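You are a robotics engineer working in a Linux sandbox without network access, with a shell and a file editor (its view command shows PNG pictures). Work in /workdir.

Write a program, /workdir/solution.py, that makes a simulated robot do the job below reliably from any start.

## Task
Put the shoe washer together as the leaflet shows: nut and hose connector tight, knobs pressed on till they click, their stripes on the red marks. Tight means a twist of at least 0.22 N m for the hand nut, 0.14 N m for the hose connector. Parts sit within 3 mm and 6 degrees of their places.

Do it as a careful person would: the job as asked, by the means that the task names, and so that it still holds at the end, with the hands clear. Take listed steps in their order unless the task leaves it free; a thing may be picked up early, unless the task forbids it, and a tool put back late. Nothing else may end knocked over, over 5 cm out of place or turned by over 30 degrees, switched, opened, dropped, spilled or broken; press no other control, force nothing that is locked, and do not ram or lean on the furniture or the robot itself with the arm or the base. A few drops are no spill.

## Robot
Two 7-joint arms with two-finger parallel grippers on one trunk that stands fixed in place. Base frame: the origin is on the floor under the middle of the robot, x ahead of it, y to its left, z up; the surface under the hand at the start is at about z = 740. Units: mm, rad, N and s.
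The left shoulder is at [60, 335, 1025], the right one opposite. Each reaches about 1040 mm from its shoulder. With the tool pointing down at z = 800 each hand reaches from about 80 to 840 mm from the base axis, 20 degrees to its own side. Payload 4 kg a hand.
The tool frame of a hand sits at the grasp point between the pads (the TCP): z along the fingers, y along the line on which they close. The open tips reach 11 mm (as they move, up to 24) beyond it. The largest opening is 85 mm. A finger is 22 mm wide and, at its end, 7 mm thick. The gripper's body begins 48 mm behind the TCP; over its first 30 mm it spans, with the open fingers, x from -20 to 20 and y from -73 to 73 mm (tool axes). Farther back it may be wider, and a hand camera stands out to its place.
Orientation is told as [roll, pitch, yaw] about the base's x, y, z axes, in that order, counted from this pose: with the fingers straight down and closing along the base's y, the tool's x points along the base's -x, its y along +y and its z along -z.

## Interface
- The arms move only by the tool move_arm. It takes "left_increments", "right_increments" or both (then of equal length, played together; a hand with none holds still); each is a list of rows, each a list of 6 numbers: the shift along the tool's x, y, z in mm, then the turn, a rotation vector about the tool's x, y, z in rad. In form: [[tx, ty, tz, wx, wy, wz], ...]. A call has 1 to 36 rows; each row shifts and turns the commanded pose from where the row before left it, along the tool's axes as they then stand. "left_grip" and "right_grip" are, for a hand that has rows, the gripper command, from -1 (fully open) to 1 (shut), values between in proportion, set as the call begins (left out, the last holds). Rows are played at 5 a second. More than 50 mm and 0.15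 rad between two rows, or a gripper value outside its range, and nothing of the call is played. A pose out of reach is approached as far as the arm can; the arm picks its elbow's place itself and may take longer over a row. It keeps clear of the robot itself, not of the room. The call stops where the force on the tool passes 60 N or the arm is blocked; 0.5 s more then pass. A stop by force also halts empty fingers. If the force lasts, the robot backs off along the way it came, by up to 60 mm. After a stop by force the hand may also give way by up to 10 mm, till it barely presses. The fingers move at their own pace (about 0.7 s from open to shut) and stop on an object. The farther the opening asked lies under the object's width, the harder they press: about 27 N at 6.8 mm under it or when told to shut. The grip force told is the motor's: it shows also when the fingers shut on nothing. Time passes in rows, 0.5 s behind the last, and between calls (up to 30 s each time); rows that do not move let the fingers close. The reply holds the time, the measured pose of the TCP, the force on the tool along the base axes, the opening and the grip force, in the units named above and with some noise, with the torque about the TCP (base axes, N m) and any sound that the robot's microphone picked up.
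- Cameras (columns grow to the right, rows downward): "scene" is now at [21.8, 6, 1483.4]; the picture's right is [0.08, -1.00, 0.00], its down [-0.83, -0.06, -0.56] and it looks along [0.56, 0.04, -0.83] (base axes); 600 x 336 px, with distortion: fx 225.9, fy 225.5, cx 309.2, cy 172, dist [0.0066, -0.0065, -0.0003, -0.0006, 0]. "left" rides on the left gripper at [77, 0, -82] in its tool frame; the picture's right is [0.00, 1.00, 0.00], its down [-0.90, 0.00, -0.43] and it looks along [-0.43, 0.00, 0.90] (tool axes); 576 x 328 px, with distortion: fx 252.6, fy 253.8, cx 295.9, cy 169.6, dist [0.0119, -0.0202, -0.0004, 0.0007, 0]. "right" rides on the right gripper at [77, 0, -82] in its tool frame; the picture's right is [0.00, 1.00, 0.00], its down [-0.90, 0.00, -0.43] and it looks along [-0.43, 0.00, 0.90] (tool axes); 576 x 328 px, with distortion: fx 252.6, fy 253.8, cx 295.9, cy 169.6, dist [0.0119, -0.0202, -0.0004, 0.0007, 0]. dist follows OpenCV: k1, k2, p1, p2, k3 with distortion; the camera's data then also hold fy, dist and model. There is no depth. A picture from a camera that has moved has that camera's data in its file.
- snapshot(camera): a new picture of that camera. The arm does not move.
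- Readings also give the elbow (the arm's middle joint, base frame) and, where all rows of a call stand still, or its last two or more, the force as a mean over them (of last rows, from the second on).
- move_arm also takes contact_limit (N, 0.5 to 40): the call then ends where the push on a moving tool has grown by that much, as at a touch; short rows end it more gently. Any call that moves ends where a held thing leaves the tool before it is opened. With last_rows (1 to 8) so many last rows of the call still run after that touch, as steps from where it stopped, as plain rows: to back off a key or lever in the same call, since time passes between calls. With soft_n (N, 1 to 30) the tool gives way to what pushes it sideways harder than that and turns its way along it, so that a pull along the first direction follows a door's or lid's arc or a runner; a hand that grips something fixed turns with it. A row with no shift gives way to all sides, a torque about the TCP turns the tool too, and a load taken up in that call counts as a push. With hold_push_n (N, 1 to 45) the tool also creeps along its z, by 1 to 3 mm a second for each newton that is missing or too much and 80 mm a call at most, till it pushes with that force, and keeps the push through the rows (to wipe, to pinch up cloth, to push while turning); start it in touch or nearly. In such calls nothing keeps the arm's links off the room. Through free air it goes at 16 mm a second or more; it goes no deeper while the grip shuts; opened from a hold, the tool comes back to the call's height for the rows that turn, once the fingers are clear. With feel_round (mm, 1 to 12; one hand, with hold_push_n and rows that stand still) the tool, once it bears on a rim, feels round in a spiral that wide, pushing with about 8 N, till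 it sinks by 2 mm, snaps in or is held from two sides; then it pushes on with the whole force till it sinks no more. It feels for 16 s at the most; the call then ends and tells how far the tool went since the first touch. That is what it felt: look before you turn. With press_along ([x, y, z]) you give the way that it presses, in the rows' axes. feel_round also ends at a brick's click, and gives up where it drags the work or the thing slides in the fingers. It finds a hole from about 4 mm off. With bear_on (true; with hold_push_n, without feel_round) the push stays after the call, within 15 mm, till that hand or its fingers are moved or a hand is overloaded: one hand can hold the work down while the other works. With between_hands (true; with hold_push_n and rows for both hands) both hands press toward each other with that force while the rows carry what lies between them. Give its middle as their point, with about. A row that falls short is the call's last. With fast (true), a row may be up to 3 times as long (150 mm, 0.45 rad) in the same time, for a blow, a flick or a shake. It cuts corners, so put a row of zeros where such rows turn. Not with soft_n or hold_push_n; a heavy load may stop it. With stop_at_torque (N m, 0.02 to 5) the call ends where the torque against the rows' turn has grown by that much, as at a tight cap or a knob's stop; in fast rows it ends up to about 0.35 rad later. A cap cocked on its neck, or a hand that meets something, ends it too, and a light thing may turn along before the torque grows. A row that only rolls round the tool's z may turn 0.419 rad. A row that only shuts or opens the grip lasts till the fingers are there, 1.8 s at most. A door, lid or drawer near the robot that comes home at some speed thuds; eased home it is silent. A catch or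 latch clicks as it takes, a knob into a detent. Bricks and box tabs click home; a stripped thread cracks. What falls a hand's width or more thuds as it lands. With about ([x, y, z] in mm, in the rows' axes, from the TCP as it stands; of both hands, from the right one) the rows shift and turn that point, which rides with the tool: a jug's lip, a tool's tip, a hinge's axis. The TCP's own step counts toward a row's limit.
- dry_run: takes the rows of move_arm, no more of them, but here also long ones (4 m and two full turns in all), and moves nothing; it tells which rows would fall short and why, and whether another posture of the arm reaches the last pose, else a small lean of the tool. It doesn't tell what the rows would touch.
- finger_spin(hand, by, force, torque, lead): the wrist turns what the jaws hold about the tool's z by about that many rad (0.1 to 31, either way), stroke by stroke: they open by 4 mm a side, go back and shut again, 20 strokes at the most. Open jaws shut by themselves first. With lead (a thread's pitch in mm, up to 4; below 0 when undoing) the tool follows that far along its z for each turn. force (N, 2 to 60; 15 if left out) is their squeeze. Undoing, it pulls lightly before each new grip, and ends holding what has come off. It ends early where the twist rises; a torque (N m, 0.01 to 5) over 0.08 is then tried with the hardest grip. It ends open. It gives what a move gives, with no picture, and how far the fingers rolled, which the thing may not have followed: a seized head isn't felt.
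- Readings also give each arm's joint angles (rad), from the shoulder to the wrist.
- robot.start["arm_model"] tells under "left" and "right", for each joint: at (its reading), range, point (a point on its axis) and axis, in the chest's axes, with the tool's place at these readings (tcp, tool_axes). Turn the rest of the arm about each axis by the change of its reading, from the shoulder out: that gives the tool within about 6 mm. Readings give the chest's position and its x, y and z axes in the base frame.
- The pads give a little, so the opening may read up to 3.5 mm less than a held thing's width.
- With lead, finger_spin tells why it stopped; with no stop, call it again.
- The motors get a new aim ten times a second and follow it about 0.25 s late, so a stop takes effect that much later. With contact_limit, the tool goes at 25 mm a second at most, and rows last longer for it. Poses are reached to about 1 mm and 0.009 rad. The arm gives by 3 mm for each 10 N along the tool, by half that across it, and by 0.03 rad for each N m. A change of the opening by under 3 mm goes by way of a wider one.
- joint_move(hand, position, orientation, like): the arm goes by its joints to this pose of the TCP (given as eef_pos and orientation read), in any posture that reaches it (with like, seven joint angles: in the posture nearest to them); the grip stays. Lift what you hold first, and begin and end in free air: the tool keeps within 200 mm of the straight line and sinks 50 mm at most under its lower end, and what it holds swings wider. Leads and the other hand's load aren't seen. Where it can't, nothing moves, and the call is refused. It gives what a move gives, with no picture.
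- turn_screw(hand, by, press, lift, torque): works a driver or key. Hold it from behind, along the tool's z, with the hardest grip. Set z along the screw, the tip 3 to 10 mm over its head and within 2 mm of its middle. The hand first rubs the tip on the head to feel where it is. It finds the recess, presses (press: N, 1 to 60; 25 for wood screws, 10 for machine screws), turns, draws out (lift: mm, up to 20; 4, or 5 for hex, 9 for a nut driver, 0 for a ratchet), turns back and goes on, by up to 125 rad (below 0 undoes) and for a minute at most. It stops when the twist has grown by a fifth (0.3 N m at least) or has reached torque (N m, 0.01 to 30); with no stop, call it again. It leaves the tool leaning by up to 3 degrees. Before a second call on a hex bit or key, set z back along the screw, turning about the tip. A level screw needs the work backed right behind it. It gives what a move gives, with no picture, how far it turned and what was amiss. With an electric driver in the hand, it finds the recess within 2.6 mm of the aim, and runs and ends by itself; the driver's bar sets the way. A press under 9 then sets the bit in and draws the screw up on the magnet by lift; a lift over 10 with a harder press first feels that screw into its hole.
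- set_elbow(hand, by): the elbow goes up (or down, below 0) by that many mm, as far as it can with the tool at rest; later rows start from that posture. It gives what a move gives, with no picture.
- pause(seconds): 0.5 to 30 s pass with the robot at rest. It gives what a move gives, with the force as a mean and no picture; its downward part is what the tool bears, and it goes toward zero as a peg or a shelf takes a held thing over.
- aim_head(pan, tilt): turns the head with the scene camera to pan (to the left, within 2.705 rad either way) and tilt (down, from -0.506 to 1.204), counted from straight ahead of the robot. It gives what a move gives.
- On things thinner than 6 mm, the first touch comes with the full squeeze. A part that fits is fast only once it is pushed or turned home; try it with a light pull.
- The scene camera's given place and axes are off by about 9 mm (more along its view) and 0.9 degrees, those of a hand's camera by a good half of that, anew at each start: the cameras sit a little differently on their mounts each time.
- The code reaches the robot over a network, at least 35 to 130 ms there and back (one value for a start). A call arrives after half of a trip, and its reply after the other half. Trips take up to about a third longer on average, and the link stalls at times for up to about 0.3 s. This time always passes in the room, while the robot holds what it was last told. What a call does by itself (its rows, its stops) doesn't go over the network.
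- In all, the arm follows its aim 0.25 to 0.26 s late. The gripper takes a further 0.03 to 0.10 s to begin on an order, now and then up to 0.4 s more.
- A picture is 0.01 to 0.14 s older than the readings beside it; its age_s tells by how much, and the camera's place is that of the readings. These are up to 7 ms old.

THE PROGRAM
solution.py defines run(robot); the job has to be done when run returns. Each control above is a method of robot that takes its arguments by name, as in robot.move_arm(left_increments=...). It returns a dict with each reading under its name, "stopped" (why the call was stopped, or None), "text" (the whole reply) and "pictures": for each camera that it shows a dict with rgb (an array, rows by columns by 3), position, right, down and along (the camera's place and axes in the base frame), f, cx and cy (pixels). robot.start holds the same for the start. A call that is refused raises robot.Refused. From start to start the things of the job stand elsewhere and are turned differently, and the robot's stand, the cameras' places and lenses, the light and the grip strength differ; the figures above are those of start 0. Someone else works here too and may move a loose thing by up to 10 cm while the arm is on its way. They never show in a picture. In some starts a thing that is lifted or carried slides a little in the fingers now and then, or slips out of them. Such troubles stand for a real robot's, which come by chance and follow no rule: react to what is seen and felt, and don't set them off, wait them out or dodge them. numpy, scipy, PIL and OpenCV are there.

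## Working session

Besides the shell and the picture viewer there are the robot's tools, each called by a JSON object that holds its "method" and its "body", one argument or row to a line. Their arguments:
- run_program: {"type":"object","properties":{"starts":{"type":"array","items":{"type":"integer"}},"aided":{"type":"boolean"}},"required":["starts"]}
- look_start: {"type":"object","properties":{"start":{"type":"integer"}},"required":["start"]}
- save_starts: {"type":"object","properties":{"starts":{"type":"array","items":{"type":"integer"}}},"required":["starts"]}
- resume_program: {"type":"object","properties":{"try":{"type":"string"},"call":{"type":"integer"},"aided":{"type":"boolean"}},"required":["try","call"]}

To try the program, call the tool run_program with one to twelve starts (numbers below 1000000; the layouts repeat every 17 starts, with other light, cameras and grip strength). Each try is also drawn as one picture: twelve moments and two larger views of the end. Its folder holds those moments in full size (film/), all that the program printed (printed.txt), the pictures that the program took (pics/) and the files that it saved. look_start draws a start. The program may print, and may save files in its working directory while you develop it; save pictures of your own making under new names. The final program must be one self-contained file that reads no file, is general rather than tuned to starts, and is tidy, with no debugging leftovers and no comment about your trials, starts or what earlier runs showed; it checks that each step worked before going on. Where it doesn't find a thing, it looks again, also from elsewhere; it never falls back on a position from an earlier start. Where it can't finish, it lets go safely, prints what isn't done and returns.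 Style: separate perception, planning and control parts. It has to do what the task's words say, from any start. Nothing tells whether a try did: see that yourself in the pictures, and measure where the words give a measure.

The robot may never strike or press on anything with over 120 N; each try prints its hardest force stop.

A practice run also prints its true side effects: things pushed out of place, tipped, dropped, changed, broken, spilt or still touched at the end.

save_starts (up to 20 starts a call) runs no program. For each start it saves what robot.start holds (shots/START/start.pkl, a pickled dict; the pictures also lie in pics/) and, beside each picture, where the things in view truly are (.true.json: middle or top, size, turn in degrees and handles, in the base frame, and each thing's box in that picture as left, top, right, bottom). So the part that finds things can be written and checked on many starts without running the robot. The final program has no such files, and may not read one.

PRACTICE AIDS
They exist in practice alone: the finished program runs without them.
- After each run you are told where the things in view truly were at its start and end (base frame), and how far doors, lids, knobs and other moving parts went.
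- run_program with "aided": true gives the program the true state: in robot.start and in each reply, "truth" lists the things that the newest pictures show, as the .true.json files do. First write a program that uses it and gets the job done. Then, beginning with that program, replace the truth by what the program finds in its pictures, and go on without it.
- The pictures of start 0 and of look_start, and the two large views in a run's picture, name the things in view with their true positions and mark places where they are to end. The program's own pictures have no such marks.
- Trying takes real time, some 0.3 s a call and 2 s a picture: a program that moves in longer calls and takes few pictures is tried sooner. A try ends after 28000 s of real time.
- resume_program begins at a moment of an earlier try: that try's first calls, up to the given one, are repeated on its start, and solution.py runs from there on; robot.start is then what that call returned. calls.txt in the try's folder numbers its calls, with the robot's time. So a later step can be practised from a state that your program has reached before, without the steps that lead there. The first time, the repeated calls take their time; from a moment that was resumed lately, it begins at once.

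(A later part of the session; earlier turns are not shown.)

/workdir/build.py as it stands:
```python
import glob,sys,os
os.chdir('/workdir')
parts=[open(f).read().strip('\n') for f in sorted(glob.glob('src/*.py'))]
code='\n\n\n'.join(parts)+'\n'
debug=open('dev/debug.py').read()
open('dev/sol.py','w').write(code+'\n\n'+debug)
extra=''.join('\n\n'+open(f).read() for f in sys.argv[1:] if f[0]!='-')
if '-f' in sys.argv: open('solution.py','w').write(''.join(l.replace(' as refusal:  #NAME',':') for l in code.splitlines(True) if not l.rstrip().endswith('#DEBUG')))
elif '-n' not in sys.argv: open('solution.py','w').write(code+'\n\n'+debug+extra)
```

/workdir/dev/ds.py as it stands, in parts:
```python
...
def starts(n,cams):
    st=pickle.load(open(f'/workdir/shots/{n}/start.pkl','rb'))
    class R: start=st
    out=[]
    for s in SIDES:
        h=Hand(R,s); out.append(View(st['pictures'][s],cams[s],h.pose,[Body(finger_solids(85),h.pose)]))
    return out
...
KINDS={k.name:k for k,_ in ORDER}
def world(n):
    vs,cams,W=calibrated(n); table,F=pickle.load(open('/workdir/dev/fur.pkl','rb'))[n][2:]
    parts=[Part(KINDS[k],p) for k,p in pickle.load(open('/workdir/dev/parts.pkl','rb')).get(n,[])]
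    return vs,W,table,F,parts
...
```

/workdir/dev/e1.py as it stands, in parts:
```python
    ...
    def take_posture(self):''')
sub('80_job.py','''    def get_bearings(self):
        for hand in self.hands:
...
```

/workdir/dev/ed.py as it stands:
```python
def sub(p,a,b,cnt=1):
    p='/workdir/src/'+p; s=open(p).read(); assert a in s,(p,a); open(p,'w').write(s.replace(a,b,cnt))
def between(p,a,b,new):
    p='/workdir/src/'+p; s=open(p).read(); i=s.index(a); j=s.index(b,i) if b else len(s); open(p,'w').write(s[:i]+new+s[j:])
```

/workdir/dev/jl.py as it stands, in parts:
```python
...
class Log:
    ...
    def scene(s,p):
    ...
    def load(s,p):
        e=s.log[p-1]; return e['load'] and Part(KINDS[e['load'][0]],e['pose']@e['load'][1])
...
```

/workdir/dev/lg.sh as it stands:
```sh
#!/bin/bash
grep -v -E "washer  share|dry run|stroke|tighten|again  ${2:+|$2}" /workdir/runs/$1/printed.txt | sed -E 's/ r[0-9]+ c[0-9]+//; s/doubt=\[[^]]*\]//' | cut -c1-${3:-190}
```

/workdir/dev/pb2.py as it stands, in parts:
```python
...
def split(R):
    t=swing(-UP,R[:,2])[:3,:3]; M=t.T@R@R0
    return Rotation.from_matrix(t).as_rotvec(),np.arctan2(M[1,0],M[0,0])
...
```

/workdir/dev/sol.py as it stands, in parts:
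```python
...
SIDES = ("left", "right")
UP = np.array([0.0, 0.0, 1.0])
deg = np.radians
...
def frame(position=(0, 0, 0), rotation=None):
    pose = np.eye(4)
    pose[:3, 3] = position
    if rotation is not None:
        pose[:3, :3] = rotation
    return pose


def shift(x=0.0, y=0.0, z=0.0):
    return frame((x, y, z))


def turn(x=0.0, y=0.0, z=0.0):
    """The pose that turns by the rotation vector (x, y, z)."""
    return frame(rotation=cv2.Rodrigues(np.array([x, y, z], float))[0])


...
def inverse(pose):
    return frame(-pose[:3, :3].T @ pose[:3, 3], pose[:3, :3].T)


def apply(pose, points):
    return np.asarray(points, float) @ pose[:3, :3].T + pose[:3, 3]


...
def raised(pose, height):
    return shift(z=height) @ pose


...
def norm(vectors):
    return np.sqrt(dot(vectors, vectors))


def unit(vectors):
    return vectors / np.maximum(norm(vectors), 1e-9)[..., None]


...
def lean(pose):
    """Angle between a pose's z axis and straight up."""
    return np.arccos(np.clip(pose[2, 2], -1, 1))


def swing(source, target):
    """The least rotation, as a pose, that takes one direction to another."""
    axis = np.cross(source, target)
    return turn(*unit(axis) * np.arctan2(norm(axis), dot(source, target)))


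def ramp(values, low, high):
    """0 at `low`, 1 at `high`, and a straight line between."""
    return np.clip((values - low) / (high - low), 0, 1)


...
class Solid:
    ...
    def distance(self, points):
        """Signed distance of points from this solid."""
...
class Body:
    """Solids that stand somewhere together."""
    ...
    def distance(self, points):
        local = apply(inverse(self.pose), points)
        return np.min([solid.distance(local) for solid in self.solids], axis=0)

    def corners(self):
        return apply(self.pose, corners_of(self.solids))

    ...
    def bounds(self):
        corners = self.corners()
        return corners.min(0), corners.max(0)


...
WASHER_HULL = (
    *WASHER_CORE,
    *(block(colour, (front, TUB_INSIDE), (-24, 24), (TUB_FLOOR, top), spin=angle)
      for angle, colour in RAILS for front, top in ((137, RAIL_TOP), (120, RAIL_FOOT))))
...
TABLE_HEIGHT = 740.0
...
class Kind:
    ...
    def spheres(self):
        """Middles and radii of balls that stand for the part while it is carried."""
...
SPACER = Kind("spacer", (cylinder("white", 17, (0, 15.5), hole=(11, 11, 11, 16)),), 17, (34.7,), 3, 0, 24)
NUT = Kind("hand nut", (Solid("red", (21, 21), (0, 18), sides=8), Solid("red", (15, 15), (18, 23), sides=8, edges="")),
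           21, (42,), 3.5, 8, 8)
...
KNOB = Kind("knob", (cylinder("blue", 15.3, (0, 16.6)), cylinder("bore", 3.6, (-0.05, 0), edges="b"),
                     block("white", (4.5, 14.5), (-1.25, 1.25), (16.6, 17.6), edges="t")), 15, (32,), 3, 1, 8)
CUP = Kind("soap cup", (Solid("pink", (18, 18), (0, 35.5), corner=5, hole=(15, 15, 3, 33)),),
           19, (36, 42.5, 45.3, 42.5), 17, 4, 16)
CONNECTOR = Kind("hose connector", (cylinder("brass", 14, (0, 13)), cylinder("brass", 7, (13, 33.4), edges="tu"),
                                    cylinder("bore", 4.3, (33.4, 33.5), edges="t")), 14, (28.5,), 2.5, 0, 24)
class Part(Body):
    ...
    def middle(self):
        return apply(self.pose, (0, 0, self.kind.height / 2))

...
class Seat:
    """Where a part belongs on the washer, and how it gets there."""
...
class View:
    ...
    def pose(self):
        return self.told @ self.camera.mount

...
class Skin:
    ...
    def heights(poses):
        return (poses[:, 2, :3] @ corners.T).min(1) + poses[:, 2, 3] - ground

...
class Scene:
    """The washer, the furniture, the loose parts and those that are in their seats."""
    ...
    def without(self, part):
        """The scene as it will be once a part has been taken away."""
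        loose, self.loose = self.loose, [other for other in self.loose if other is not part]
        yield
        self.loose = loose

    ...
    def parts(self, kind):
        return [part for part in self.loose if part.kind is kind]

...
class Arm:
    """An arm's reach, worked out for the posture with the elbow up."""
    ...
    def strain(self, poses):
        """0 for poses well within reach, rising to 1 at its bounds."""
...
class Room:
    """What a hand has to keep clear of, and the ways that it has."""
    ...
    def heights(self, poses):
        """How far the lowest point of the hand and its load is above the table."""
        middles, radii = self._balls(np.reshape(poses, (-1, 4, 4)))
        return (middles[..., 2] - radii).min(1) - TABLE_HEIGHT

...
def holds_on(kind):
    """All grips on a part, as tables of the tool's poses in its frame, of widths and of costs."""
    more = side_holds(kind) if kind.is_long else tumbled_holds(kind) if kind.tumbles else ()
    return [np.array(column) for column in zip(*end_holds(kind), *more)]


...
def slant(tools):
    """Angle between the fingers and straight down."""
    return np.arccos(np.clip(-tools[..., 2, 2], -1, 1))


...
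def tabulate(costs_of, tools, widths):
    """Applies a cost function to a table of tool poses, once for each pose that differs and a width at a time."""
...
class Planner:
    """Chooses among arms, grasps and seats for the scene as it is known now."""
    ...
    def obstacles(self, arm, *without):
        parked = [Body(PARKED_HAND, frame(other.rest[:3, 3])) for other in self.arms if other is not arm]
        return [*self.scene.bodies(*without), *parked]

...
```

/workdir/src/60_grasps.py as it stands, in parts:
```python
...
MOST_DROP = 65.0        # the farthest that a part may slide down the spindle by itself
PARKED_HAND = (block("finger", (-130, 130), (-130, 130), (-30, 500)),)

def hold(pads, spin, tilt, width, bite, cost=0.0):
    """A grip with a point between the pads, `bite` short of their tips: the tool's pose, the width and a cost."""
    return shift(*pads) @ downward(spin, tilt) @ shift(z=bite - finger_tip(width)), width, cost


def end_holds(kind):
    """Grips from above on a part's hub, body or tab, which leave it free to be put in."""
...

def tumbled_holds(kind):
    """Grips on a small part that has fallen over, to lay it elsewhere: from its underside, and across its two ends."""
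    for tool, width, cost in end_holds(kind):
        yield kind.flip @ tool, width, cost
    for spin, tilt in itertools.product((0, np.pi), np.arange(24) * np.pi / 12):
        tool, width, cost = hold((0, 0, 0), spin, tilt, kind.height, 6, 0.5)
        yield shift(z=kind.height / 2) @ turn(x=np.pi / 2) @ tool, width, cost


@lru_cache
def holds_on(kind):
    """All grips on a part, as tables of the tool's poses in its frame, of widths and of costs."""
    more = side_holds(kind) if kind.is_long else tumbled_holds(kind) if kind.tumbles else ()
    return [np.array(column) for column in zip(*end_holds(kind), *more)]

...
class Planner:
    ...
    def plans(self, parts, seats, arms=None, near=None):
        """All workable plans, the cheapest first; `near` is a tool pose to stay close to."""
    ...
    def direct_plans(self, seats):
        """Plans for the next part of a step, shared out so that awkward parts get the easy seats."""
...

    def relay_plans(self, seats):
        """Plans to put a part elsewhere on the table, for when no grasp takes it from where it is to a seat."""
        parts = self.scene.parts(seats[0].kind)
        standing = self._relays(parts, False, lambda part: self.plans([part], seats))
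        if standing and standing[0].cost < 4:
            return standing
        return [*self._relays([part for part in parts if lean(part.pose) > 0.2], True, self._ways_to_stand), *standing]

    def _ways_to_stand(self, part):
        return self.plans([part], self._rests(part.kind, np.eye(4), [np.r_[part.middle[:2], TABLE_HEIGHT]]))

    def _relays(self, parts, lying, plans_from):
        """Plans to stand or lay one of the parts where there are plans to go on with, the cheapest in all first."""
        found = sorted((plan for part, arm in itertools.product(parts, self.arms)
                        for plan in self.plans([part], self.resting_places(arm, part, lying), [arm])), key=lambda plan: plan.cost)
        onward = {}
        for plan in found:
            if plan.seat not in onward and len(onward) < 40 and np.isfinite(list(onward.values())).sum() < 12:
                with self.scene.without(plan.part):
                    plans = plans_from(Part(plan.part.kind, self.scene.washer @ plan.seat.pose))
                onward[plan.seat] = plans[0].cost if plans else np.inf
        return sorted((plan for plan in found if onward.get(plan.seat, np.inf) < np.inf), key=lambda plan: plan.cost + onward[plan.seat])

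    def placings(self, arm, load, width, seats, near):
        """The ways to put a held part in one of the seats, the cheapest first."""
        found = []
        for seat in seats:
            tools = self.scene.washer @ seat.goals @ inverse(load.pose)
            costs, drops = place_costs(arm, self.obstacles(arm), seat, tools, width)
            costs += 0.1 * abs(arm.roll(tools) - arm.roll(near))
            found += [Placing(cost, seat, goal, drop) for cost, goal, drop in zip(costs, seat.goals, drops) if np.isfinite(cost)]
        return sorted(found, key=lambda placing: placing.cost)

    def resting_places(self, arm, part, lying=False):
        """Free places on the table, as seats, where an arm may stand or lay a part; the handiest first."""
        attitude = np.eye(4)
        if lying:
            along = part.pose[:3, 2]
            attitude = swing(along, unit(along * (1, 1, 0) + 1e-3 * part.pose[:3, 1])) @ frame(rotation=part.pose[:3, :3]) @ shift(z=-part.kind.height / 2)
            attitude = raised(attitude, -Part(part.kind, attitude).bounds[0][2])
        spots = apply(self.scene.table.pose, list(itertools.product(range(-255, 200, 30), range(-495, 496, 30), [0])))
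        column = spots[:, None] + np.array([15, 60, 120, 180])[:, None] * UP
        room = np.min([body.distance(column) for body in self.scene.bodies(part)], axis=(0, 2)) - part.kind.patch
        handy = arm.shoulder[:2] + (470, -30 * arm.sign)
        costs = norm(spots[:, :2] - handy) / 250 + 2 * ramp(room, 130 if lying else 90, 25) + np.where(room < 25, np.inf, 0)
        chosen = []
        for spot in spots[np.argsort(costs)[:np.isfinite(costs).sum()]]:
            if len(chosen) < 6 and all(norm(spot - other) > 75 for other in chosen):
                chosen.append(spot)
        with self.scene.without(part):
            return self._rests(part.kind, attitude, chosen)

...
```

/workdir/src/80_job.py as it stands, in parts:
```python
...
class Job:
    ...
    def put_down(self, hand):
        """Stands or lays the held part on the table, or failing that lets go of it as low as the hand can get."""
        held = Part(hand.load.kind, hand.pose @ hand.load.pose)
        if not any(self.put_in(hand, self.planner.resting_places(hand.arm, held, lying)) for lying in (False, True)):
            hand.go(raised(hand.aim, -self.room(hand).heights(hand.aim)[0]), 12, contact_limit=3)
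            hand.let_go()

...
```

```bash
cd /workdir/dev; ./lg.sh 021_start2 "lower|laid|seated|held [a-z]|found|calib|orient|grip  |confirm" 150 | head -90
```

```text
t108 p14 ELBOW  sag=167.09 now=[250.80 -346.60 1398.30] q=[-0.05 0.48 -0.51 1.35 -0.23 1.44 0.57]
t135 p23 HARNESS tip hand nut @[575.5, 151.9, 740.0] yaw -16.3 lean 0 tilt=1.57 plans=21
harness setback no way leads to the part
t206 p26 reassess hand nut @[576.5, 151.3, 740.0] yaw -152.0 lean 0 share=0.98 overlap=0.68 moved=[0.71 2.31]
t206 p26 HARNESS tip hand nut @[576.5, 151.3, 740.0] yaw -152.0 lean 0 tilt=1.57 plans=0
harness setback no way leads to the part
t215 p28 reassess hand nut @[576.7, 151.2, 740.0] yaw -61.7 lean 0 share=0.97 overlap=0.69 moved=[0.25 1.57]
t215 p28 HARNESS tip hand nut @[576.7, 151.2, 740.0] yaw -61.7 lean 0 tilt=1.57 plans=0
harness setback no way leads to the part
t224 p30 reassess hand nut @[576.6, 151.2, 740.0] yaw -61.5 lean 0 share=0.97 overlap=0.69 moved=[0.13 0.00]
t224 p30 HARNESS tip hand nut @[576.6, 151.2, 740.0] yaw -61.5 lean 0 tilt=3.14 plans=0
harness setback no way leads to the part
t233 p32 reassess hand nut @[576.7, 151.2, 740.0] yaw -61.7 lean 0 share=0.94 overlap=0.69 moved=[0.11 0.00]
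t233 p32 HARNESS tip hand nut @[576.7, 151.2, 740.0] yaw -61.7 lean 0 tilt=3.14 plans=0
harness setback no way leads to the part
t242 p34 reassess hand nut @[576.5, 151.1, 740.0] yaw -60.8 lean 0 share=0.96 overlap=0.69 moved=[0.23 0.02]
t242 p34 HARNESS tip hand nut @[576.5, 151.1, 740.0] yaw -60.8 lean 0 tilt=3.14 plans=0
harness setback no way leads to the part
t252 p36 reassess hand nut @[576.8, 151.3, 740.0] yaw -62.3 lean 0 share=0.96 overlap=0.69 moved=[0.33 0.02]
t252 p36 SEARCH  missing=[hand nut] place=[576.77 151.27 751.50]
t265 p39 HARNESS tip soap cup @[679.6, -31.3, 740.0] yaw -154.9 lean 0 tilt=1.57 plans=0
harness setback no way leads to the part
t282 p41 reassess soap cup @[679.4, -31.8, 740.0] yaw -154.8 lean 0 share=0.98 overlap=0.74 moved=[0.52 0.00]
t282 p41 HARNESS tip soap cup @[679.4, -31.8, 740.0] yaw -154.8 lean 0 tilt=1.57 plans=0
harness setback no way leads to the part
t292 p43 reassess soap cup @[679.3, -31.7, 740.0] yaw -155.0 lean 0 share=0.98 overlap=0.81 moved=[0.13 0.00]
t292 p43 HARNESS tip soap cup @[679.3, -31.7, 740.0] yaw -155.0 lean 0 tilt=1.57 plans=0
harness setback no way leads to the part
t300 p45 reassess soap cup @[679.4, -31.7, 740.0] yaw -155.1 lean 0 share=0.97 overlap=0.74 moved=[0.09 0.00]
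t300 p45 HARNESS tip soap cup @[679.4, -31.7, 740.0] yaw -155.1 lean 0 tilt=3.14 plans=0
harness setback no way leads to the part
t310 p47 reassess soap cup @[679.5, -31.6, 740.0] yaw -154.8 lean 0 share=0.99 overlap=0.82 moved=[0.17 0.01]
t310 p47 HARNESS tip soap cup @[679.5, -31.6, 740.0] yaw -154.8 lean 0 tilt=3.14 plans=0
harness setback no way leads to the part
t318 p49 reassess soap cup @[679.3, -31.5, 740.0] yaw -155.1 lean 0 share=0.96 overlap=0.74 moved=[0.19 0.00]
t318 p49 HARNESS tip soap cup @[679.3, -31.5, 740.0] yaw -155.1 lean 0 tilt=3.14 plans=0
harness setback no way leads to the part
t327 p51 reassess soap cup @[679.5, -31.7, 740.0] yaw -155.1 lean 0 share=0.99 overlap=0.82 moved=[0.28 0.00]
t327 p51 SEARCH  missing=[soap cup] place=[679.50 -31.68 757.75]
t339 p54 HARNESS tip spacer @[421.4, 206.1, 740.0] yaw 46.9 lean 0 tilt=1.57 plans=0
harness setback no way leads to the part
t360 p56 reassess spacer @[341.9, 441.0, 740.0] yaw 26.5 lean 0 share=0.95 overlap=0.69 moved=[0.78 2.99]
t360 p56 HARNESS tip spacer @[341.9, 441.0, 740.0] yaw 26.5 lean 0 tilt=1.57 plans=0
harness setback no way leads to the part
t373 p58 reassess spacer @[341.9, 441.0, 740.0] yaw 1.5 lean 0 share=0.92 overlap=0.76 moved=[0.04 0.44]
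t373 p58 HARNESS tip spacer @[341.9, 441.0, 740.0] yaw 1.5 lean 0 tilt=1.57 plans=0
harness setback no way leads to the part
t386 p60 reassess spacer @[341.7, 440.9, 740.0] yaw 119.9 lean 0 share=0.91 overlap=0.77 moved=[0.24 2.07]
t386 p60 SEARCH  missing=[spacer] place=[341.70 440.88 747.75]
t400 p63 HARNESS DONE  
t420 p63 plan wash disc @[303.2, 205.6, 778.2] yaw 172.9 lean 153 side=right cost=2.52 slant=27.00 opening=66.00 seat=[0.00 0.00 64.00] way=slide
t462 p66 plan black brush ring @[399.6, -300.9, 780.7] yaw -59.9 lean 180 side=right cost=1.61 slant=0.00 opening=62.00 seat=[0.00 0.00 94.00] way=sli
t509 p71 reassess spacer @[342.2, 441.2, 740.0] yaw 135.4 lean 0 share=0.70 overlap=0.67 moved=[0.50 1.42]
t520 p71 plan spacer @[421.4, 206.1, 766.3] yaw -43.1 lean 180 side=left cost=1.23 slant=0.00 opening=56.70 seat=[0.00 0.00 124.00] way=slide
t563 p74 plan orange brush ring @[552.8, -307.0, 780.7] yaw -65.0 lean 180 side=right cost=0.32 slant=0.00 opening=62.00 seat=[0.00 0.00 140.00] way=s
t608 p77 plan spacer @[343.3, 445.2, 768.3] yaw 75.4 lean 166 side=left cost=0.81 slant=14.00 opening=56.70 seat=[0.00 0.00 170.00] way=slide
t650 p80 plan yellow brush ring @[293.2, -310.0, 782.7] yaw -13.7 lean 166 side=right cost=1.00 slant=14.00 opening=62.00 seat=[0.00 0.00 186.00] way=
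t680 p83 UNWIND @[382.5, 603.1, 1119.6] yaw 0.0 lean 169 side=left q=[1.30 -0.50 1.55 1.50 0.44 1.45 0.29]
t690 p83 unwound @[338.4, 623.7, 1106.9] yaw 46.1 lean 180 q=[-1.01 0.23 -0.25 1.41 0.06 1.51 -0.05]
t702 p85 reassess hand nut @[576.7, 151.4, 740.0] yaw -61.3 lean 0 share=0.96 overlap=0.69 moved=[0.33 2.36]
t712 p85 plan hand nut @[576.7, 151.4, 765.9] yaw -151.3 lean 180 side=left cost=0.24 slant=0.00 opening=64.00 seat=[0.00 0.00 216.00] way=screw
t734 p87 thread  low=-0.90 high=2.40 height=6.28
t921 p90 reassess lint filter @[370.2, -523.6, 740.0] yaw 33.5 lean 0 share=0.84 overlap=0.92 moved=[6.27 0.03]
t926 p90 plan lint filter @[368.4, -520.9, 916.8] yaw -56.5 lean 180 side=right cost=0.31 slant=0.00 opening=45.00 seat=[-0.00 -134.05 84.00] way=rail
t970 p92 pull  held=True F=[1.03 1.17 -0.40] off=[-1.04 -0.48 3.67] start=[0.00 0.75]
t985 p93 plan lint filter @[656.9, 132.7, 916.8] yaw 25.2 lean 180 side=left cost=0.65 slant=0.00 opening=45.00 seat=[0.00 134.05 84.00] way=rail
t1024 p95 pull  held=True F=[-0.19 -0.11 -0.70] off=[-0.70 0.36 3.99] start=[0.00 0.00]
t1047 p98 reassess soap cup @[679.3, -31.4, 740.0] yaw -64.8 lean 0 share=0.97 overlap=0.73 moved=[0.21 1.58]
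t1058 p98 plan soap cup @[679.3, -31.4, 780.2] yaw 25.2 lean 180 side=right cost=0.91 slant=0.00 opening=58.00 seat=[190.00 -33.00 235.00] way=set
t1078 p101 reassess soap cup @[663.5, -48.7, 755.3] yaw -177.2 lean 90 share=0.18 overlap=0.00 moved=[27.96 2.44]
Trying again: the fingers missed the soap cup.
t1088 p103 reassess soap cup @[751.0, -39.6, 740.0] yaw 21.7 lean 0 share=0.95 overlap=0.82 moved=[0.20 0.00]
t1093 p103 plan soap cup @[747.2, -41.2, 782.2] yaw 21.7 lean 166 side=right cost=1.06 slant=14.00 opening=58.00 seat=[190.00 -33.00 235.00] way=set
```

```bash
cd /workdir/dev; export OMP_NUM_THREADS=1 OPENBLAS_NUM_THREADS=1; cat > h4.py <<'E'
from jl import *
L=Log(21,0); sc=L.scene(24); st=pickle.load(open('/workdir/shots/0/start.pkl','rb')); arms=[Arm(s,st) for s in SIDES]; Pl=Planner(sc,arms)
for kind in (KNOB,CUP,SPACER,NUT,CONNECTOR):
    part=sc.parts(kind)[-1]; arm=arms[int(part.middle[1]<0)]
    holds,widths,costs=holds_on(kind); tools=part.pose@holds
    picks,_=tabulate(partial(pick_costs,arm,Pl.obstacles(arm,part)),tools,widths)
    sl=np.degrees(slant(tools)).round()
    print(kind.name,part.middle.round(),{int(s):f'{np.isfinite(picks[sl==s]).sum()}/{(sl==s).sum()}' for s in np.unique(sl) if s<60})
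    for s in (37,46,55):
        m=sl==s; print('   ',s,'heights',Room(arm,[],widths[m][0]).heights(tools[m]).round(1)[:6],'strain',arm.strain(tools[m]).round(1)[:16])
E
python3 h4.py
```

```text
knob [ 334. -342.  749.] {0: '0/8', 14: '4/16', 27: '2/16', 37: '1/16', 46: '0/16', 55: '0/16'}
    37 heights [4.5 4.5 4.5 4.5 4.5 4.5] strain [1.8 5.3 1.3 2.8 1.4 0.  2.7 0.  5.3 0.  2.8 0.  1.4 0.  1.3 2.7]
    46 heights [   4.5 -286.     4.5    4.5    4.5    4.5] strain [1.8 8.4 1.4 2.7 1.5 0.  2.5 0.  8.4 0.  2.7 0.  1.6 0.  1.4 2.5]
    55 heights [   4.4 -303.     4.4   -7.7    4.4   -7.7] strain [1.8 5.3 1.4 2.2 1.6 0.  2.1 0.  5.3 0.  2.2 0.  1.7 0.  1.4 2.1]
soap cup [ 448. -326.  758.] {0: '14/16', 14: '20/32', 27: '16/32', 37: '9/32', 46: '3/32', 55: '0/32'}
    37 heights [18.4 18.4 17.7 17.7 17.4 17.4] strain [0.6 0.  0.7 0.  1.4 0.  1.7 0.  2.7 0.  2.6 0.  1.7 0.  1.2 0. ]
    46 heights [18.4 18.4 17.9 17.9 17.6 17.6] strain [0.8 0.  1.1 0.  1.8 0.  2.1 0.  3.5 0.  3.2 0.  1.6 0.  1.6 0. ]
    55 heights [18.4  6.  17.9  5.5 17.6  5.3] strain [0.9 0.  1.3 0.  1.6 0.  2.1 0.  3.8 0.6 3.5 0.5 1.7 0.  1.8 0. ]
spacer [760.  37. 748.] {0: '0/24', 14: '0/48', 27: '1/48', 37: '0/48', 46: '0/48', 55: '0/48'}
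    37 heights [4.4 4.4 4.4 4.4 4.4 4.4] strain [0.3 4.3 1.4 3.4 2.6 2.3 3.6 1.2 4.5 0.1 5.3 0.  5.8 0.2 6.2 1.4]
    46 heights [4.5 4.5 4.5 4.5 4.5 4.5] strain [0.2 4.9 1.5 3.8 2.8 2.6 4.1 1.2 5.1 0.  6.  0.  6.6 0.1 7.  1. ]
    55 heights [ 4.4 -7.9  4.4 -7.9  4.4 -7.9] strain [0.1 5.5 1.7 4.2 3.2 2.8 4.5 1.3 5.7 0.  6.7 0.  7.4 0.  7.8 0. ]
hand nut [621. 325. 751.] {0: '7/8', 14: '12/16', 27: '8/16', 37: '5/16', 46: '4/16', 55: '0/16'}
    37 heights [4.9 4.9 4.9 4.9 4.9 4.9] strain [0.  0.3 1.5 2.6 0.4 1.5 0.  0.  0.3 0.  2.6 0.4 1.5 0.1 0.  0. ]
    46 heights [4.9 4.9 4.9 4.9 4.9 4.9] strain [0.4 1.  1.8 3.4 1.2 2.9 0.  0.  1.  0.  3.4 0.  2.9 0.  0.  0. ]
    55 heights [ 4.9 -7.9  4.9 -7.9  4.9 -7.9] strain [0.8 2.5 1.7 4.1 1.7 3.5 0.2 0.  2.5 0.  4.1 0.1 3.5 0.  0.  0. ]
hose connector [ 560. -325.  757.] {0: '17/24', 14: '31/48', 27: '20/48', 37: '11/48', 46: '1/48', 55: '0/48'}
    37 heights [3.9 3.9 3.9 3.9 3.9 3.9] strain [1.1 0.  0.6 0.  0.2 0.  0.  0.  0.1 0.  0.2 0.  0.4 0.  0.7 0. ]
    46 heights [3.9 3.9 3.9 3.9 3.9 3.9] strain [1.8 1.1 1.2 0.2 0.7 0.  0.4 0.  0.3 0.  0.3 0.  0.5 0.  0.7 0. ]
    55 heights [ 3.9 -8.1  3.9 -8.1  3.9 -8.1] strain [1.5 3.6 1.6 1.4 1.  0.  0.6 0.  0.4 0.  0.4 0.  0.4 0.  2.4 0. ]
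```

```bash
cd /workdir/dev; export OMP_NUM_THREADS=1 OPENBLAS_NUM_THREADS=1; python3 - <<'E'
from ed import *
between('60_grasps.py','    def relay_plans(','        onward = {}','''    def relay_plans(self, seats):
        """Plans to put a part elsewhere on the table, for when no grasp takes it from where it is to a seat."""
        parts = self.scene.parts(seats[0].kind)
        standing = self._relays(parts, STANDING, lambda part: self.plans([part], seats))
        if standing and standing[0].cost < 4:
            return standing
        fallen, inverted = ([part for part in parts if lean(part.pose) > least] for least in (0.2, 2.5))
        lying = self._relays(fallen, LYING, partial(self._ways_to_tip, STANDING))
        return [*lying, *standing] or self._relays(inverted, INVERTED, partial(self._ways_to_tip, LYING))

    def _ways_to_tip(self, tilt, part):
        return self.plans([part], self._rests(part, tilt, [np.r_[part.middle[:2], TABLE_HEIGHT]]))

    def _relays(self, parts, tilt, plans_from):
        """Plans to rest one of the parts at a tilt where there are plans to go on with, the cheapest in all first."""
        found = sorted((plan for part, arm in itertools.product(parts, self.arms)
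                        for plan in self.plans([part], self.resting_places(arm, part, tilt), [arm])), key=lambda plan: plan.cost)
''')
between('60_grasps.py','    def resting_places(',None,'''    def resting_places(self, arm, part, tilt):
        """Free places on the table, as seats, where an arm may rest a part at a tilt; the handiest first."""
        spots = apply(self.scene.table.pose, list(itertools.product(range(-255, 200, 30), range(-495, 496, 30), [0])))
        column = spots[:, None] + np.array([15, 60, 120, 180])[:, None] * UP
        room = np.min([body.distance(column) for body in self.scene.bodies(part)], axis=(0, 2)) - part.kind.patch
        handy = arm.shoulder[:2] + (470, -30 * arm.sign)
        costs = norm(spots[:, :2] - handy) / 250 + 2 * ramp(room, 130 if tilt else 90, 25) + np.where(room < 25, np.inf, 0)
        chosen = []
        for spot in spots[np.argsort(costs)[:np.isfinite(costs).sum()]]:
            if len(chosen) < 6 and all(norm(spot - other) > 75 for other in chosen):
                chosen.append(spot)
        with self.scene.without(part):
            return self._rests(part, tilt, chosen)

    def _rests(self, part, tilt, spots):
        """Seats at spots on the table for a part at a tilt, in each of the headings that leave room round it."""
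        kind, along = part.kind, part.pose[:3, 2]
        level = unit(along * (1, 1, 0) + 1e-3 * part.pose[:3, 1])
        tipped = swing(along, np.sin(tilt) * level + np.cos(tilt) * UP) @ frame(rotation=part.pose[:3, :3])
        attitude = tipped @ shift(z=-kind.height / 2)
        attitude = raised(attitude, -Part(kind, attitude).bounds[0][2])
        seats, bodies = [], self.scene.bodies()
        for spot, angle in itertools.product(spots, np.arange(8) * np.pi / 4):
            pose = frame(spot) @ turn(z=angle) @ attitude
            balls = apply(pose, kind.spheres[:, :3])
            if all(body.distance(balls).min() > 25 for body in bodies):
                pose = inverse(self.scene.washer) @ pose
                seats.append(Seat(kind, pose, "rest", pose[2, 3] + 40))
        return seats
''')
sub('60_grasps.py','''PARKED_HAND =''','''STANDING, LYING, INVERTED = 0.0, np.pi / 2, np.pi       # tilts at which a part can be rested on the table
PARKED_HAND =''')
sub('80_job.py','''self.planner.resting_places(hand.arm, held, lying)) for lying in (False, True)):''','''self.planner.resting_places(hand.arm, held, tilt)) for tilt in (STANDING, LYING, INVERTED)):''')
E
cd ..; python3 build.py -n; cd dev; cat > h5.py <<'E'
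from ds import *
import sys
rng=np.random.default_rng(int(sys.argv[1])); N=int(sys.argv[2]); names=sys.argv[3].split(','); tilts=[float(x) for x in sys.argv[4].split(',')]
for it in range(N):
    n=int(rng.integers(17)); vs,W,table,F,parts=world(n); st=pickle.load(open(f'/workdir/shots/{n}/start.pkl','rb'))
    sc=Scene(W); sc.table,sc.furniture,sc.loose=table,F,parts; arms=[Arm(s,st) for s in SIDES]; P=Planner(sc,arms)
    kind=[k for nm,k in KINDS.items() if names[it%len(names)] in nm][0]; tilt=deg(tilts[rng.integers(len(tilts))])
    step=[s for s in sc.steps if s[0].kind is kind][-1]
    for s in sc.steps[:sc.steps.index(step)]:
        for seat in s:
            sc.filled[seat]=seat.pose
            if sc.parts(seat.kind): sc.loose.remove(sc.parts(seat.kind)[0])
    if not sc.parts(kind): continue
    origin=sc.parts(kind)[0].middle
    for p in sc.parts(kind): sc.loose.remove(p)
    for k in range(200):
        c=origin+rng.uniform(0,1)*((W@step[0].pose)[:3,3]-origin)+rng.normal(0,35,3)
        A=turn(z=rng.uniform(0,6.3))@turn(y=tilt)@turn(z=rng.integers(4)*np.pi/2 if kind in (CUP,NUT) or kind.is_long else rng.uniform(0,6.3))@shift(z=-kind.height/2); A=raised(A,-Part(kind,A).bounds[0][2])
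        part=Part(kind,shift(c[0],c[1],740)@A)
        d=min(b.distance(part.corners()).min() for b in sc.bodies()); dw=Body(WASHER_HULL,W).distance(part.corners()).min()
        if d>0: break
    sc.loose.append(part); row=[]; t=time.time(); seats=step[:1]; ok=False
    for hop in range(5):
        pl=P.direct_plans(seats)
        if pl: ok=True; row.append(f'SEAT{pl[0].cost:.1f}'); break
        pl=P.relay_plans(seats)
        if not pl: break
        p=pl[0]; sc.loose.remove(p.part); sc.loose.append(Part(kind,W@p.seat.pose)); load=Part(kind,inverse(p.tool)@p.part.pose); T=W@p.seat.pose@inverse(load.pose)
        row.append(f'{p.arm.side[0]}{p.cost:.1f} w{p.width:.0f} {np.degrees(slant(p.tool)):.0f}>{np.degrees(slant(T)):.0f} to{np.degrees(lean(p.seat.pose)):.0f};')
    print('ok ' if ok else 'BAD',n,kind.name[:6],round(np.degrees(tilt)),part.middle[:2].round(),f'gap{d:.0f}/{dw:.0f}',*row,f'{time.time()-t:.0f}s',flush=True)
E
(timeout 500 python3 h5.py 1 30 knob,spacer,nut,cup,connector 90 > o1.txt 2>&1 &) ; timeout 500 python3 h5.py 2 16 knob,nut,cup 180 > o2.txt 2>&1; sleep 5; cat o1.txt o2.txt
```

```text
BAD 8 knob 90 [705. 280.] gap17/17 2s
ok  8 spacer 90 [479. 353.] gap4/74 l3.0 w35 35>35 to90; r3.8 w35 44>46 to0; SEAT0.8 5s
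ok  13 hand n 90 [546. 480.] gap41/347 l2.0 w42 35>35 to90; l2.8 w42 44>46 to0; SEAT0.1 6s
ok  10 soap c 90 [ 490. -288.] gap77/77 r0.5 w36 0>0 to90; r1.9 w36 44>46 to0; SEAT0.7 6s
ok  8 hose c 90 [627. -41.] gap12/12 r3.5 w28 53>37 to0; SEAT1.5 4s
BAD 14 knob 90 [686. 225.] gap10/82 3s
ok  14 spacer 90 [478. 236.] gap10/68 l0.9 w16 0>0 to90; l2.9 w35 44>46 to0; SEAT0.3 9s
BAD 1 hand n 90 [572. 194.] gap29/29 1s
ok  13 soap c 90 [ 536. -248.] gap36/36 r2.8 w36 35>55 to0; SEAT0.7 2s
ok  7 hose c 90 [ 635. -153.] gap30/30 r3.0 w34 25>25 to90; r3.7 w28 35>55 to0; SEAT0.5 8s
BAD 14 knob 90 [624. 297.] gap71/151 l0.7 w18 2>2 to90; l0.7 w18 2>2 to90; l0.7 w18 2>2 to90; l0.7 w18 2>2 to90; l0.7 w18 2>2 to90; 13s
BAD 16 spacer 90 [506. 233.] gap2/2 1s
BAD 5 hand n 90 [704. 166.] gap57/69 1s
ok  10 soap c 90 [ 513. -284.] gap82/82 r0.5 w36 0>0 to90; r1.9 w36 44>46 to0; SEAT0.7 8s
ok  8 hose c 90 [ 312. -150.] gap113/137 r1.3 w34 7>7 to90; r3.8 w28 36>55 to0; SEAT1.5 10s
BAD 5 knob 90 [552. 169.] gap21/21 1s
ok  14 spacer 90 [446. 284.] gap39/108 l0.6 w16 2>2 to90; l2.9 w35 44>46 to0; SEAT0.3 13s
BAD 7 hand n 90 [425. 159.] gap6/6 1s
ok  12 soap c 90 [ 562. -314.] gap45/162 r0.5 w36 0>0 to90; r1.9 w36 44>46 to0; SEAT0.4 8s
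ok  0 hose c 90 [ 603. -173.] gap29/29 r1.7 w34 3>3 to90; r3.4 w28 35>55 to0; SEAT1.0 6s
ok  7 knob 90 [637.  18.] gap34/34 l3.4 w18 30>30 to90; l3.1 w32 44>46 to0; SEAT0.4 4s
ok  16 spacer 90 [525. 278.] gap45/45 l1.5 w16 12>12 to90; l3.3 w35 44>46 to0; SEAT0.3 10s
ok  1 hand n 90 [624. 196.] gap22/22 l1.5 w23 15>15 to90; l2.8 w42 44>46 to0; SEAT0.1 6s
ok  1 soap c 90 [ 721. -100.] gap40/40 r3.1 w36 30>30 to90; r1.9 w36 44>46 to0; SEAT0.7 6s
ok  7 hose c 90 [ 681. -142.] gap69/69 r1.0 w34 4>4 to90; r3.5 w28 35>55 to0; SEAT0.5 7s
ok  14 knob 90 [611. 235.] gap88/88 l1.0 w18 6>6 to90; l3.5 w32 44>46 to0; SEAT0.9 4s
BAD 3 spacer 90 [797.  58.] gap20/20 1s
ok  3 hand n 90 [688. 198.] gap20/115 l0.9 w23 0>0 to90; l2.7 w42 44>46 to0; SEAT0.5 7s
ok  5 soap c 90 [ 583. -264.] gap105/126 r2.4 w36 44>46 to0; SEAT0.7 6s
ok  6 hose c 90 [ 471. -345.] gap14/177 r2.6 w34 1>1 to90; r3.2 w28 44>46 to0; SEAT0.5 7s
ok  14 knob 180 [672. 230.] gap24/85 l1.3 w32 0>0 to180; l2.9 w32 46>44 to90; l2.9 w32 44>46 to0; SEAT0.9 12s
ok  4 hand n 180 [637. 214.] gap3/59 l1.6 w42 0>0 to180; l2.8 w42 37>53 to90; l3.3 w42 35>55 to0; SEAT0.1 10s
BAD 16 soap c 180 [789. -53.] gap13/13 2s
BAD 16 knob 180 [807. 149.] gap33/33 2s
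ok  3 hand n 180 [664. 100.] gap19/19 l2.2 w42 14>14 to180; l2.4 w42 55>35 to90; l0.5 w23 0>0 to90; l2.7 w42 53>37 to0; SEAT0.5 22s
ok  0 soap c 180 [ 564. -189.] gap38/38 r0.5 w36 0>0 to180; r2.1 w36 55>35 to90; l2.5 w36 44>46 to0; SEAT1.2 30s
ok  16 knob 180 [ 610. -293.] gap20/183 r1.4 w32 0>0 to180; l3.4 w32 46>44 to90; l2.9 w32 44>46 to0; SEAT1.4 18s
BAD 9 hand n 180 [587. 283.] gap50/114 l2.1 w42 27>27 to180; l2.4 w42 37>37 to180; l2.4 w42 37>37 to180; l2.4 w42 37>37 to180; l2.4 w42 37>37 to180; 43s
ok  5 soap c 180 [ 588. -351.] gap44/214 r3.6 w36 46>44 to90; r1.9 w36 35>55 to0; SEAT0.7 15s
ok  2 knob 180 [ 400. -331.] gap82/95 r1.7 w32 14>14 to180; r3.0 w32 55>35 to90; r3.1 w32 35>55 to0; SEAT0.9 16s
BAD 7 hand n 180 [575. 310.] gap25/172 l1.6 w42 14>14 to180; l1.5 w42 14>14 to180; l1.5 w42 14>14 to180; l1.5 w42 14>14 to180; l1.5 w42 14>14 to180; 47s
ok  14 soap c 180 [ 580. -169.] gap27/27 r0.6 w36 14>14 to180; r2.2 w36 46>44 to90; r2.7 w36 35>55 to0; SEAT0.7 29s
BAD 4 knob 180 [693. 139.] gap14/14 1s
ok  0 hand n 180 [608. 247.] gap14/96 l1.9 w42 46>44 to90; l2.8 w42 35>55 to0; SEAT0.1 8s
ok  15 soap c 180 [664.  -5.] gap8/8 l2.8 w36 55>35 to90; l1.9 w36 44>46 to0; SEAT1.1 14s
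ok  11 knob 180 [499. -85.] gap80/80 r1.3 w32 0>0 to180; l3.0 w32 55>35 to90; l2.9 w32 44>46 to0; SEAT1.1 18s
```

```bash
cd /workdir/dev; export OMP_NUM_THREADS=1 OPENBLAS_NUM_THREADS=1; python3 - <<'E'
from ed import *
between('60_grasps.py','    def relay_plans(','    def placings(','''    def relay_plans(self, seats):
        """Plans to put a part elsewhere on the table, for when no grasp takes it from where it is to a seat.

        It is stood up if that is easy.  Else it is first brought to where it has more room, or laid on its side.
        """
        parts, plans = self.scene.parts(seats[0].kind), []
        for tilt, least, onward in ((STANDING, 0, lambda part: self.plans([part], seats)),
                                    (LYING, 0.2, partial(self._ways_to_tip, STANDING)),
                                    (INVERTED, 2.5, partial(self._ways_to_tip, LYING))):
            limit = plans[0].cost - 0.5 if plans else np.inf
            if limit > 3.5:
                plans = [*self._relays([part for part in parts if lean(part.pose) >= least], tilt, onward, limit), *plans]
        return plans

    def _ways_to_tip(self, tilt, part):
        return self.plans([part], self._rests(part, tilt, [np.r_[part.middle[:2], TABLE_HEIGHT]]))

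    def _relays(self, parts, tilt, plans_from, limit):
        """Plans to rest a part at a tilt where the next step costs less than a limit, the cheapest in all first."""
        found = sorted((plan for part, arm in itertools.product(parts, self.arms)
                        for plan in self.plans([part], self.resting_places(arm, part, tilt), [arm])), key=lambda plan: plan.cost)
        onward = {}
        for plan in found:
            if plan.seat not in onward and len(onward) < 40 and np.less(list(onward.values()), limit).sum() < 12:
                with self.scene.without(plan.part):
                    plans = plans_from(Part(plan.part.kind, self.scene.washer @ plan.seat.pose))
                onward[plan.seat] = plans[0].cost if plans else np.inf
        return sorted((plan for plan in found if onward.get(plan.seat, np.inf) < limit), key=lambda plan: plan.cost + onward[plan.seat])

''')
sub('60_grasps.py','''        with self.scene.without(part):
            return self._rests(part, tilt, chosen)''','''        if abs(part.above_table) < 5 and abs(lean(part.pose) - tilt) > 1:
            chosen.append(np.r_[part.middle[:2], TABLE_HEIGHT])
        with self.scene.without(part):
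            return self._rests(part, tilt, chosen)''')
between('60_grasps.py','def tumbled_holds(','@lru_cache','''def tumbled_holds(kind):
    """Grips on a small part that has fallen over, to lay it elsewhere: from below, from its side, and across its ends."""
    middle = shift(z=kind.height / 2)
    for tool, width, cost in end_holds(kind):
        yield kind.flip @ tool, width, cost
    for number, tilt in itertools.product(range(kind.facets), deg([-105, -90, -75, 75, 90, 105])):
        yield hold((0, 0, np.mean(kind.solids[0].z)), 2 * np.pi * number / kind.facets, tilt,
                   kind.widths[number % len(kind.widths)], 6, 0.5)
    for spin, tilt in itertools.product((0, np.pi), np.arange(24) * np.pi / 12):
        tool, width, cost = hold((0, 0, 0), spin, tilt, kind.height, 6, 0.5)
        yield middle @ turn(x=np.pi / 2) @ tool, width, cost


''')
E
cd ..; python3 build.py -n; cd dev
(timeout 560 python3 h5.py 1 30 knob,spacer,nut,cup,connector 90 > o1.txt 2>&1 &) ; timeout 560 python3 h5.py 3 90 knob,spacer,nut,cup,connector,disc,black,yellow 0 > o2.txt 2>&1; sleep 60; grep -c ok o1.txt o2.txt; grep BAD o1.txt o2.txt
```

```text
o1.txt:15
o2.txt:86
o1.txt:BAD 8 knob 90 [705. 280.] gap17/17 3s
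o1.txt:BAD 14 knob 90 [686. 225.] gap10/82 3s
o1.txt:BAD 16 spacer 90 [506. 233.] gap2/2 1s
o1.txt:BAD 5 knob 90 [552. 169.] gap21/21 2s
o1.txt:BAD 7 hand n 90 [425. 159.] gap6/6 1s
o2.txt:BAD 7 spacer 0 [484. 197.] gap17/66 1s
o2.txt:BAD 16 knob 0 [773. -17.] gap4/4 0s
o2.txt:BAD 9 hand n 0 [615. 149.] gap7/7 1s
o2.txt:BAD 3 spacer 0 [829.  36.] gap49/49 1s
```

```bash
cd /workdir/dev; sleep 100; cat o1.txt | cut -c1-140; grep -c to0 o2.txt
```

```text
BAD 8 knob 90 [705. 280.] gap17/17 3s
ok  8 spacer 90 [479. 353.] gap4/74 l3.0 w35 35>35 to90; r3.8 w35 44>46 to0; SEAT0.8 6s
ok  13 hand n 90 [546. 480.] gap41/347 l1.1 w42 15>15 to90; l2.7 w42 44>46 to0; SEAT0.1 6s
ok  10 soap c 90 [ 490. -288.] gap77/77 r0.5 w36 0>0 to90; r1.9 w36 44>46 to0; SEAT0.7 7s
ok  8 hose c 90 [627. -41.] gap12/12 r3.5 w28 53>37 to0; SEAT1.5 4s
BAD 14 knob 90 [686. 225.] gap10/82 3s
ok  14 spacer 90 [478. 236.] gap10/68 l0.9 w16 0>0 to90; l2.9 w35 44>46 to0; SEAT0.3 8s
ok  1 hand n 90 [572. 194.] gap29/29 l1.6 w42 15>15 to90; l2.7 w42 53>37 to0; SEAT0.1 5s
ok  13 soap c 90 [ 536. -248.] gap36/36 r2.8 w36 35>55 to0; SEAT0.7 2s
ok  7 hose c 90 [ 635. -153.] gap30/30 r3.0 w34 25>25 to90; r3.7 w28 35>55 to0; SEAT0.5 7s
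ok  14 knob 90 [624. 297.] gap71/151 l0.7 w18 2>2 to90; l4.9 w32 37>55 to0; SEAT0.9 6s
BAD 16 spacer 90 [506. 233.] gap2/2 1s
ok  5 hand n 90 [704. 166.] gap57/69 l0.7 w42 0>0 to90; r3.5 w42 44>46 to0; SEAT0.1 6s
ok  10 soap c 90 [ 513. -284.] gap82/82 r0.5 w36 0>0 to90; r1.9 w36 44>46 to0; SEAT0.7 7s
ok  8 hose c 90 [ 312. -150.] gap113/137 r1.3 w34 7>7 to90; r3.8 w28 36>55 to0; SEAT1.5 9s
BAD 5 knob 90 [552. 169.] gap21/21 2s
ok  14 spacer 90 [446. 284.] gap39/108 l0.6 w16 2>2 to90; l2.9 w35 44>46 to0; SEAT0.3 13s
BAD 7 hand n 90 [425. 159.] gap6/6 1s
ok  12 soap c 90 [ 562. -314.] gap45/162 r0.5 w36 0>0 to90; r1.9 w36 44>46 to0; SEAT0.4 7s
ok  0 hose c 90 [ 603. -173.] gap29/29 r1.7 w34 3>3 to90; r3.4 w28 35>55 to0; SEAT1.0 5s
ok  7 knob 90 [637.  18.] gap34/34 l3.4 w18 30>30 to90; l3.1 w32 44>46 to0; SEAT0.4 4s
ok  16 spacer 90 [525. 278.] gap45/45 l1.5 w16 12>12 to90; l3.3 w35 44>46 to0; SEAT0.3 7s
ok  1 hand n 90 [624. 196.] gap22/22 l1.5 w23 15>15 to90; l2.7 w42 44>46 to0; SEAT0.1 6s
ok  1 soap c 90 [ 721. -100.] gap40/40 r3.1 w36 30>30 to90; r1.9 w36 44>46 to0; SEAT0.7 6s
ok  7 hose c 90 [ 681. -142.] gap69/69 r1.0 w34 4>4 to90; r3.5 w28 35>55 to0; SEAT0.5 7s
ok  14 knob 90 [611. 235.] gap88/88 l1.0 w18 6>6 to90; l3.5 w32 44>46 to0; SEAT0.9 4s
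BAD 3 spacer 90 [797.  58.] gap20/20 1s
ok  3 hand n 90 [688. 198.] gap20/115 l0.9 w23 0>0 to90; l2.7 w42 44>46 to0; SEAT0.5 5s
ok  5 soap c 90 [ 583. -264.] gap105/126 r2.4 w36 44>46 to0; SEAT0.7 3s
ok  6 hose c 90 [ 471. -345.] gap14/177 r1.4 w28 1>1 to90; r3.1 w28 35>55 to0; SEAT0.5 6s
0
```

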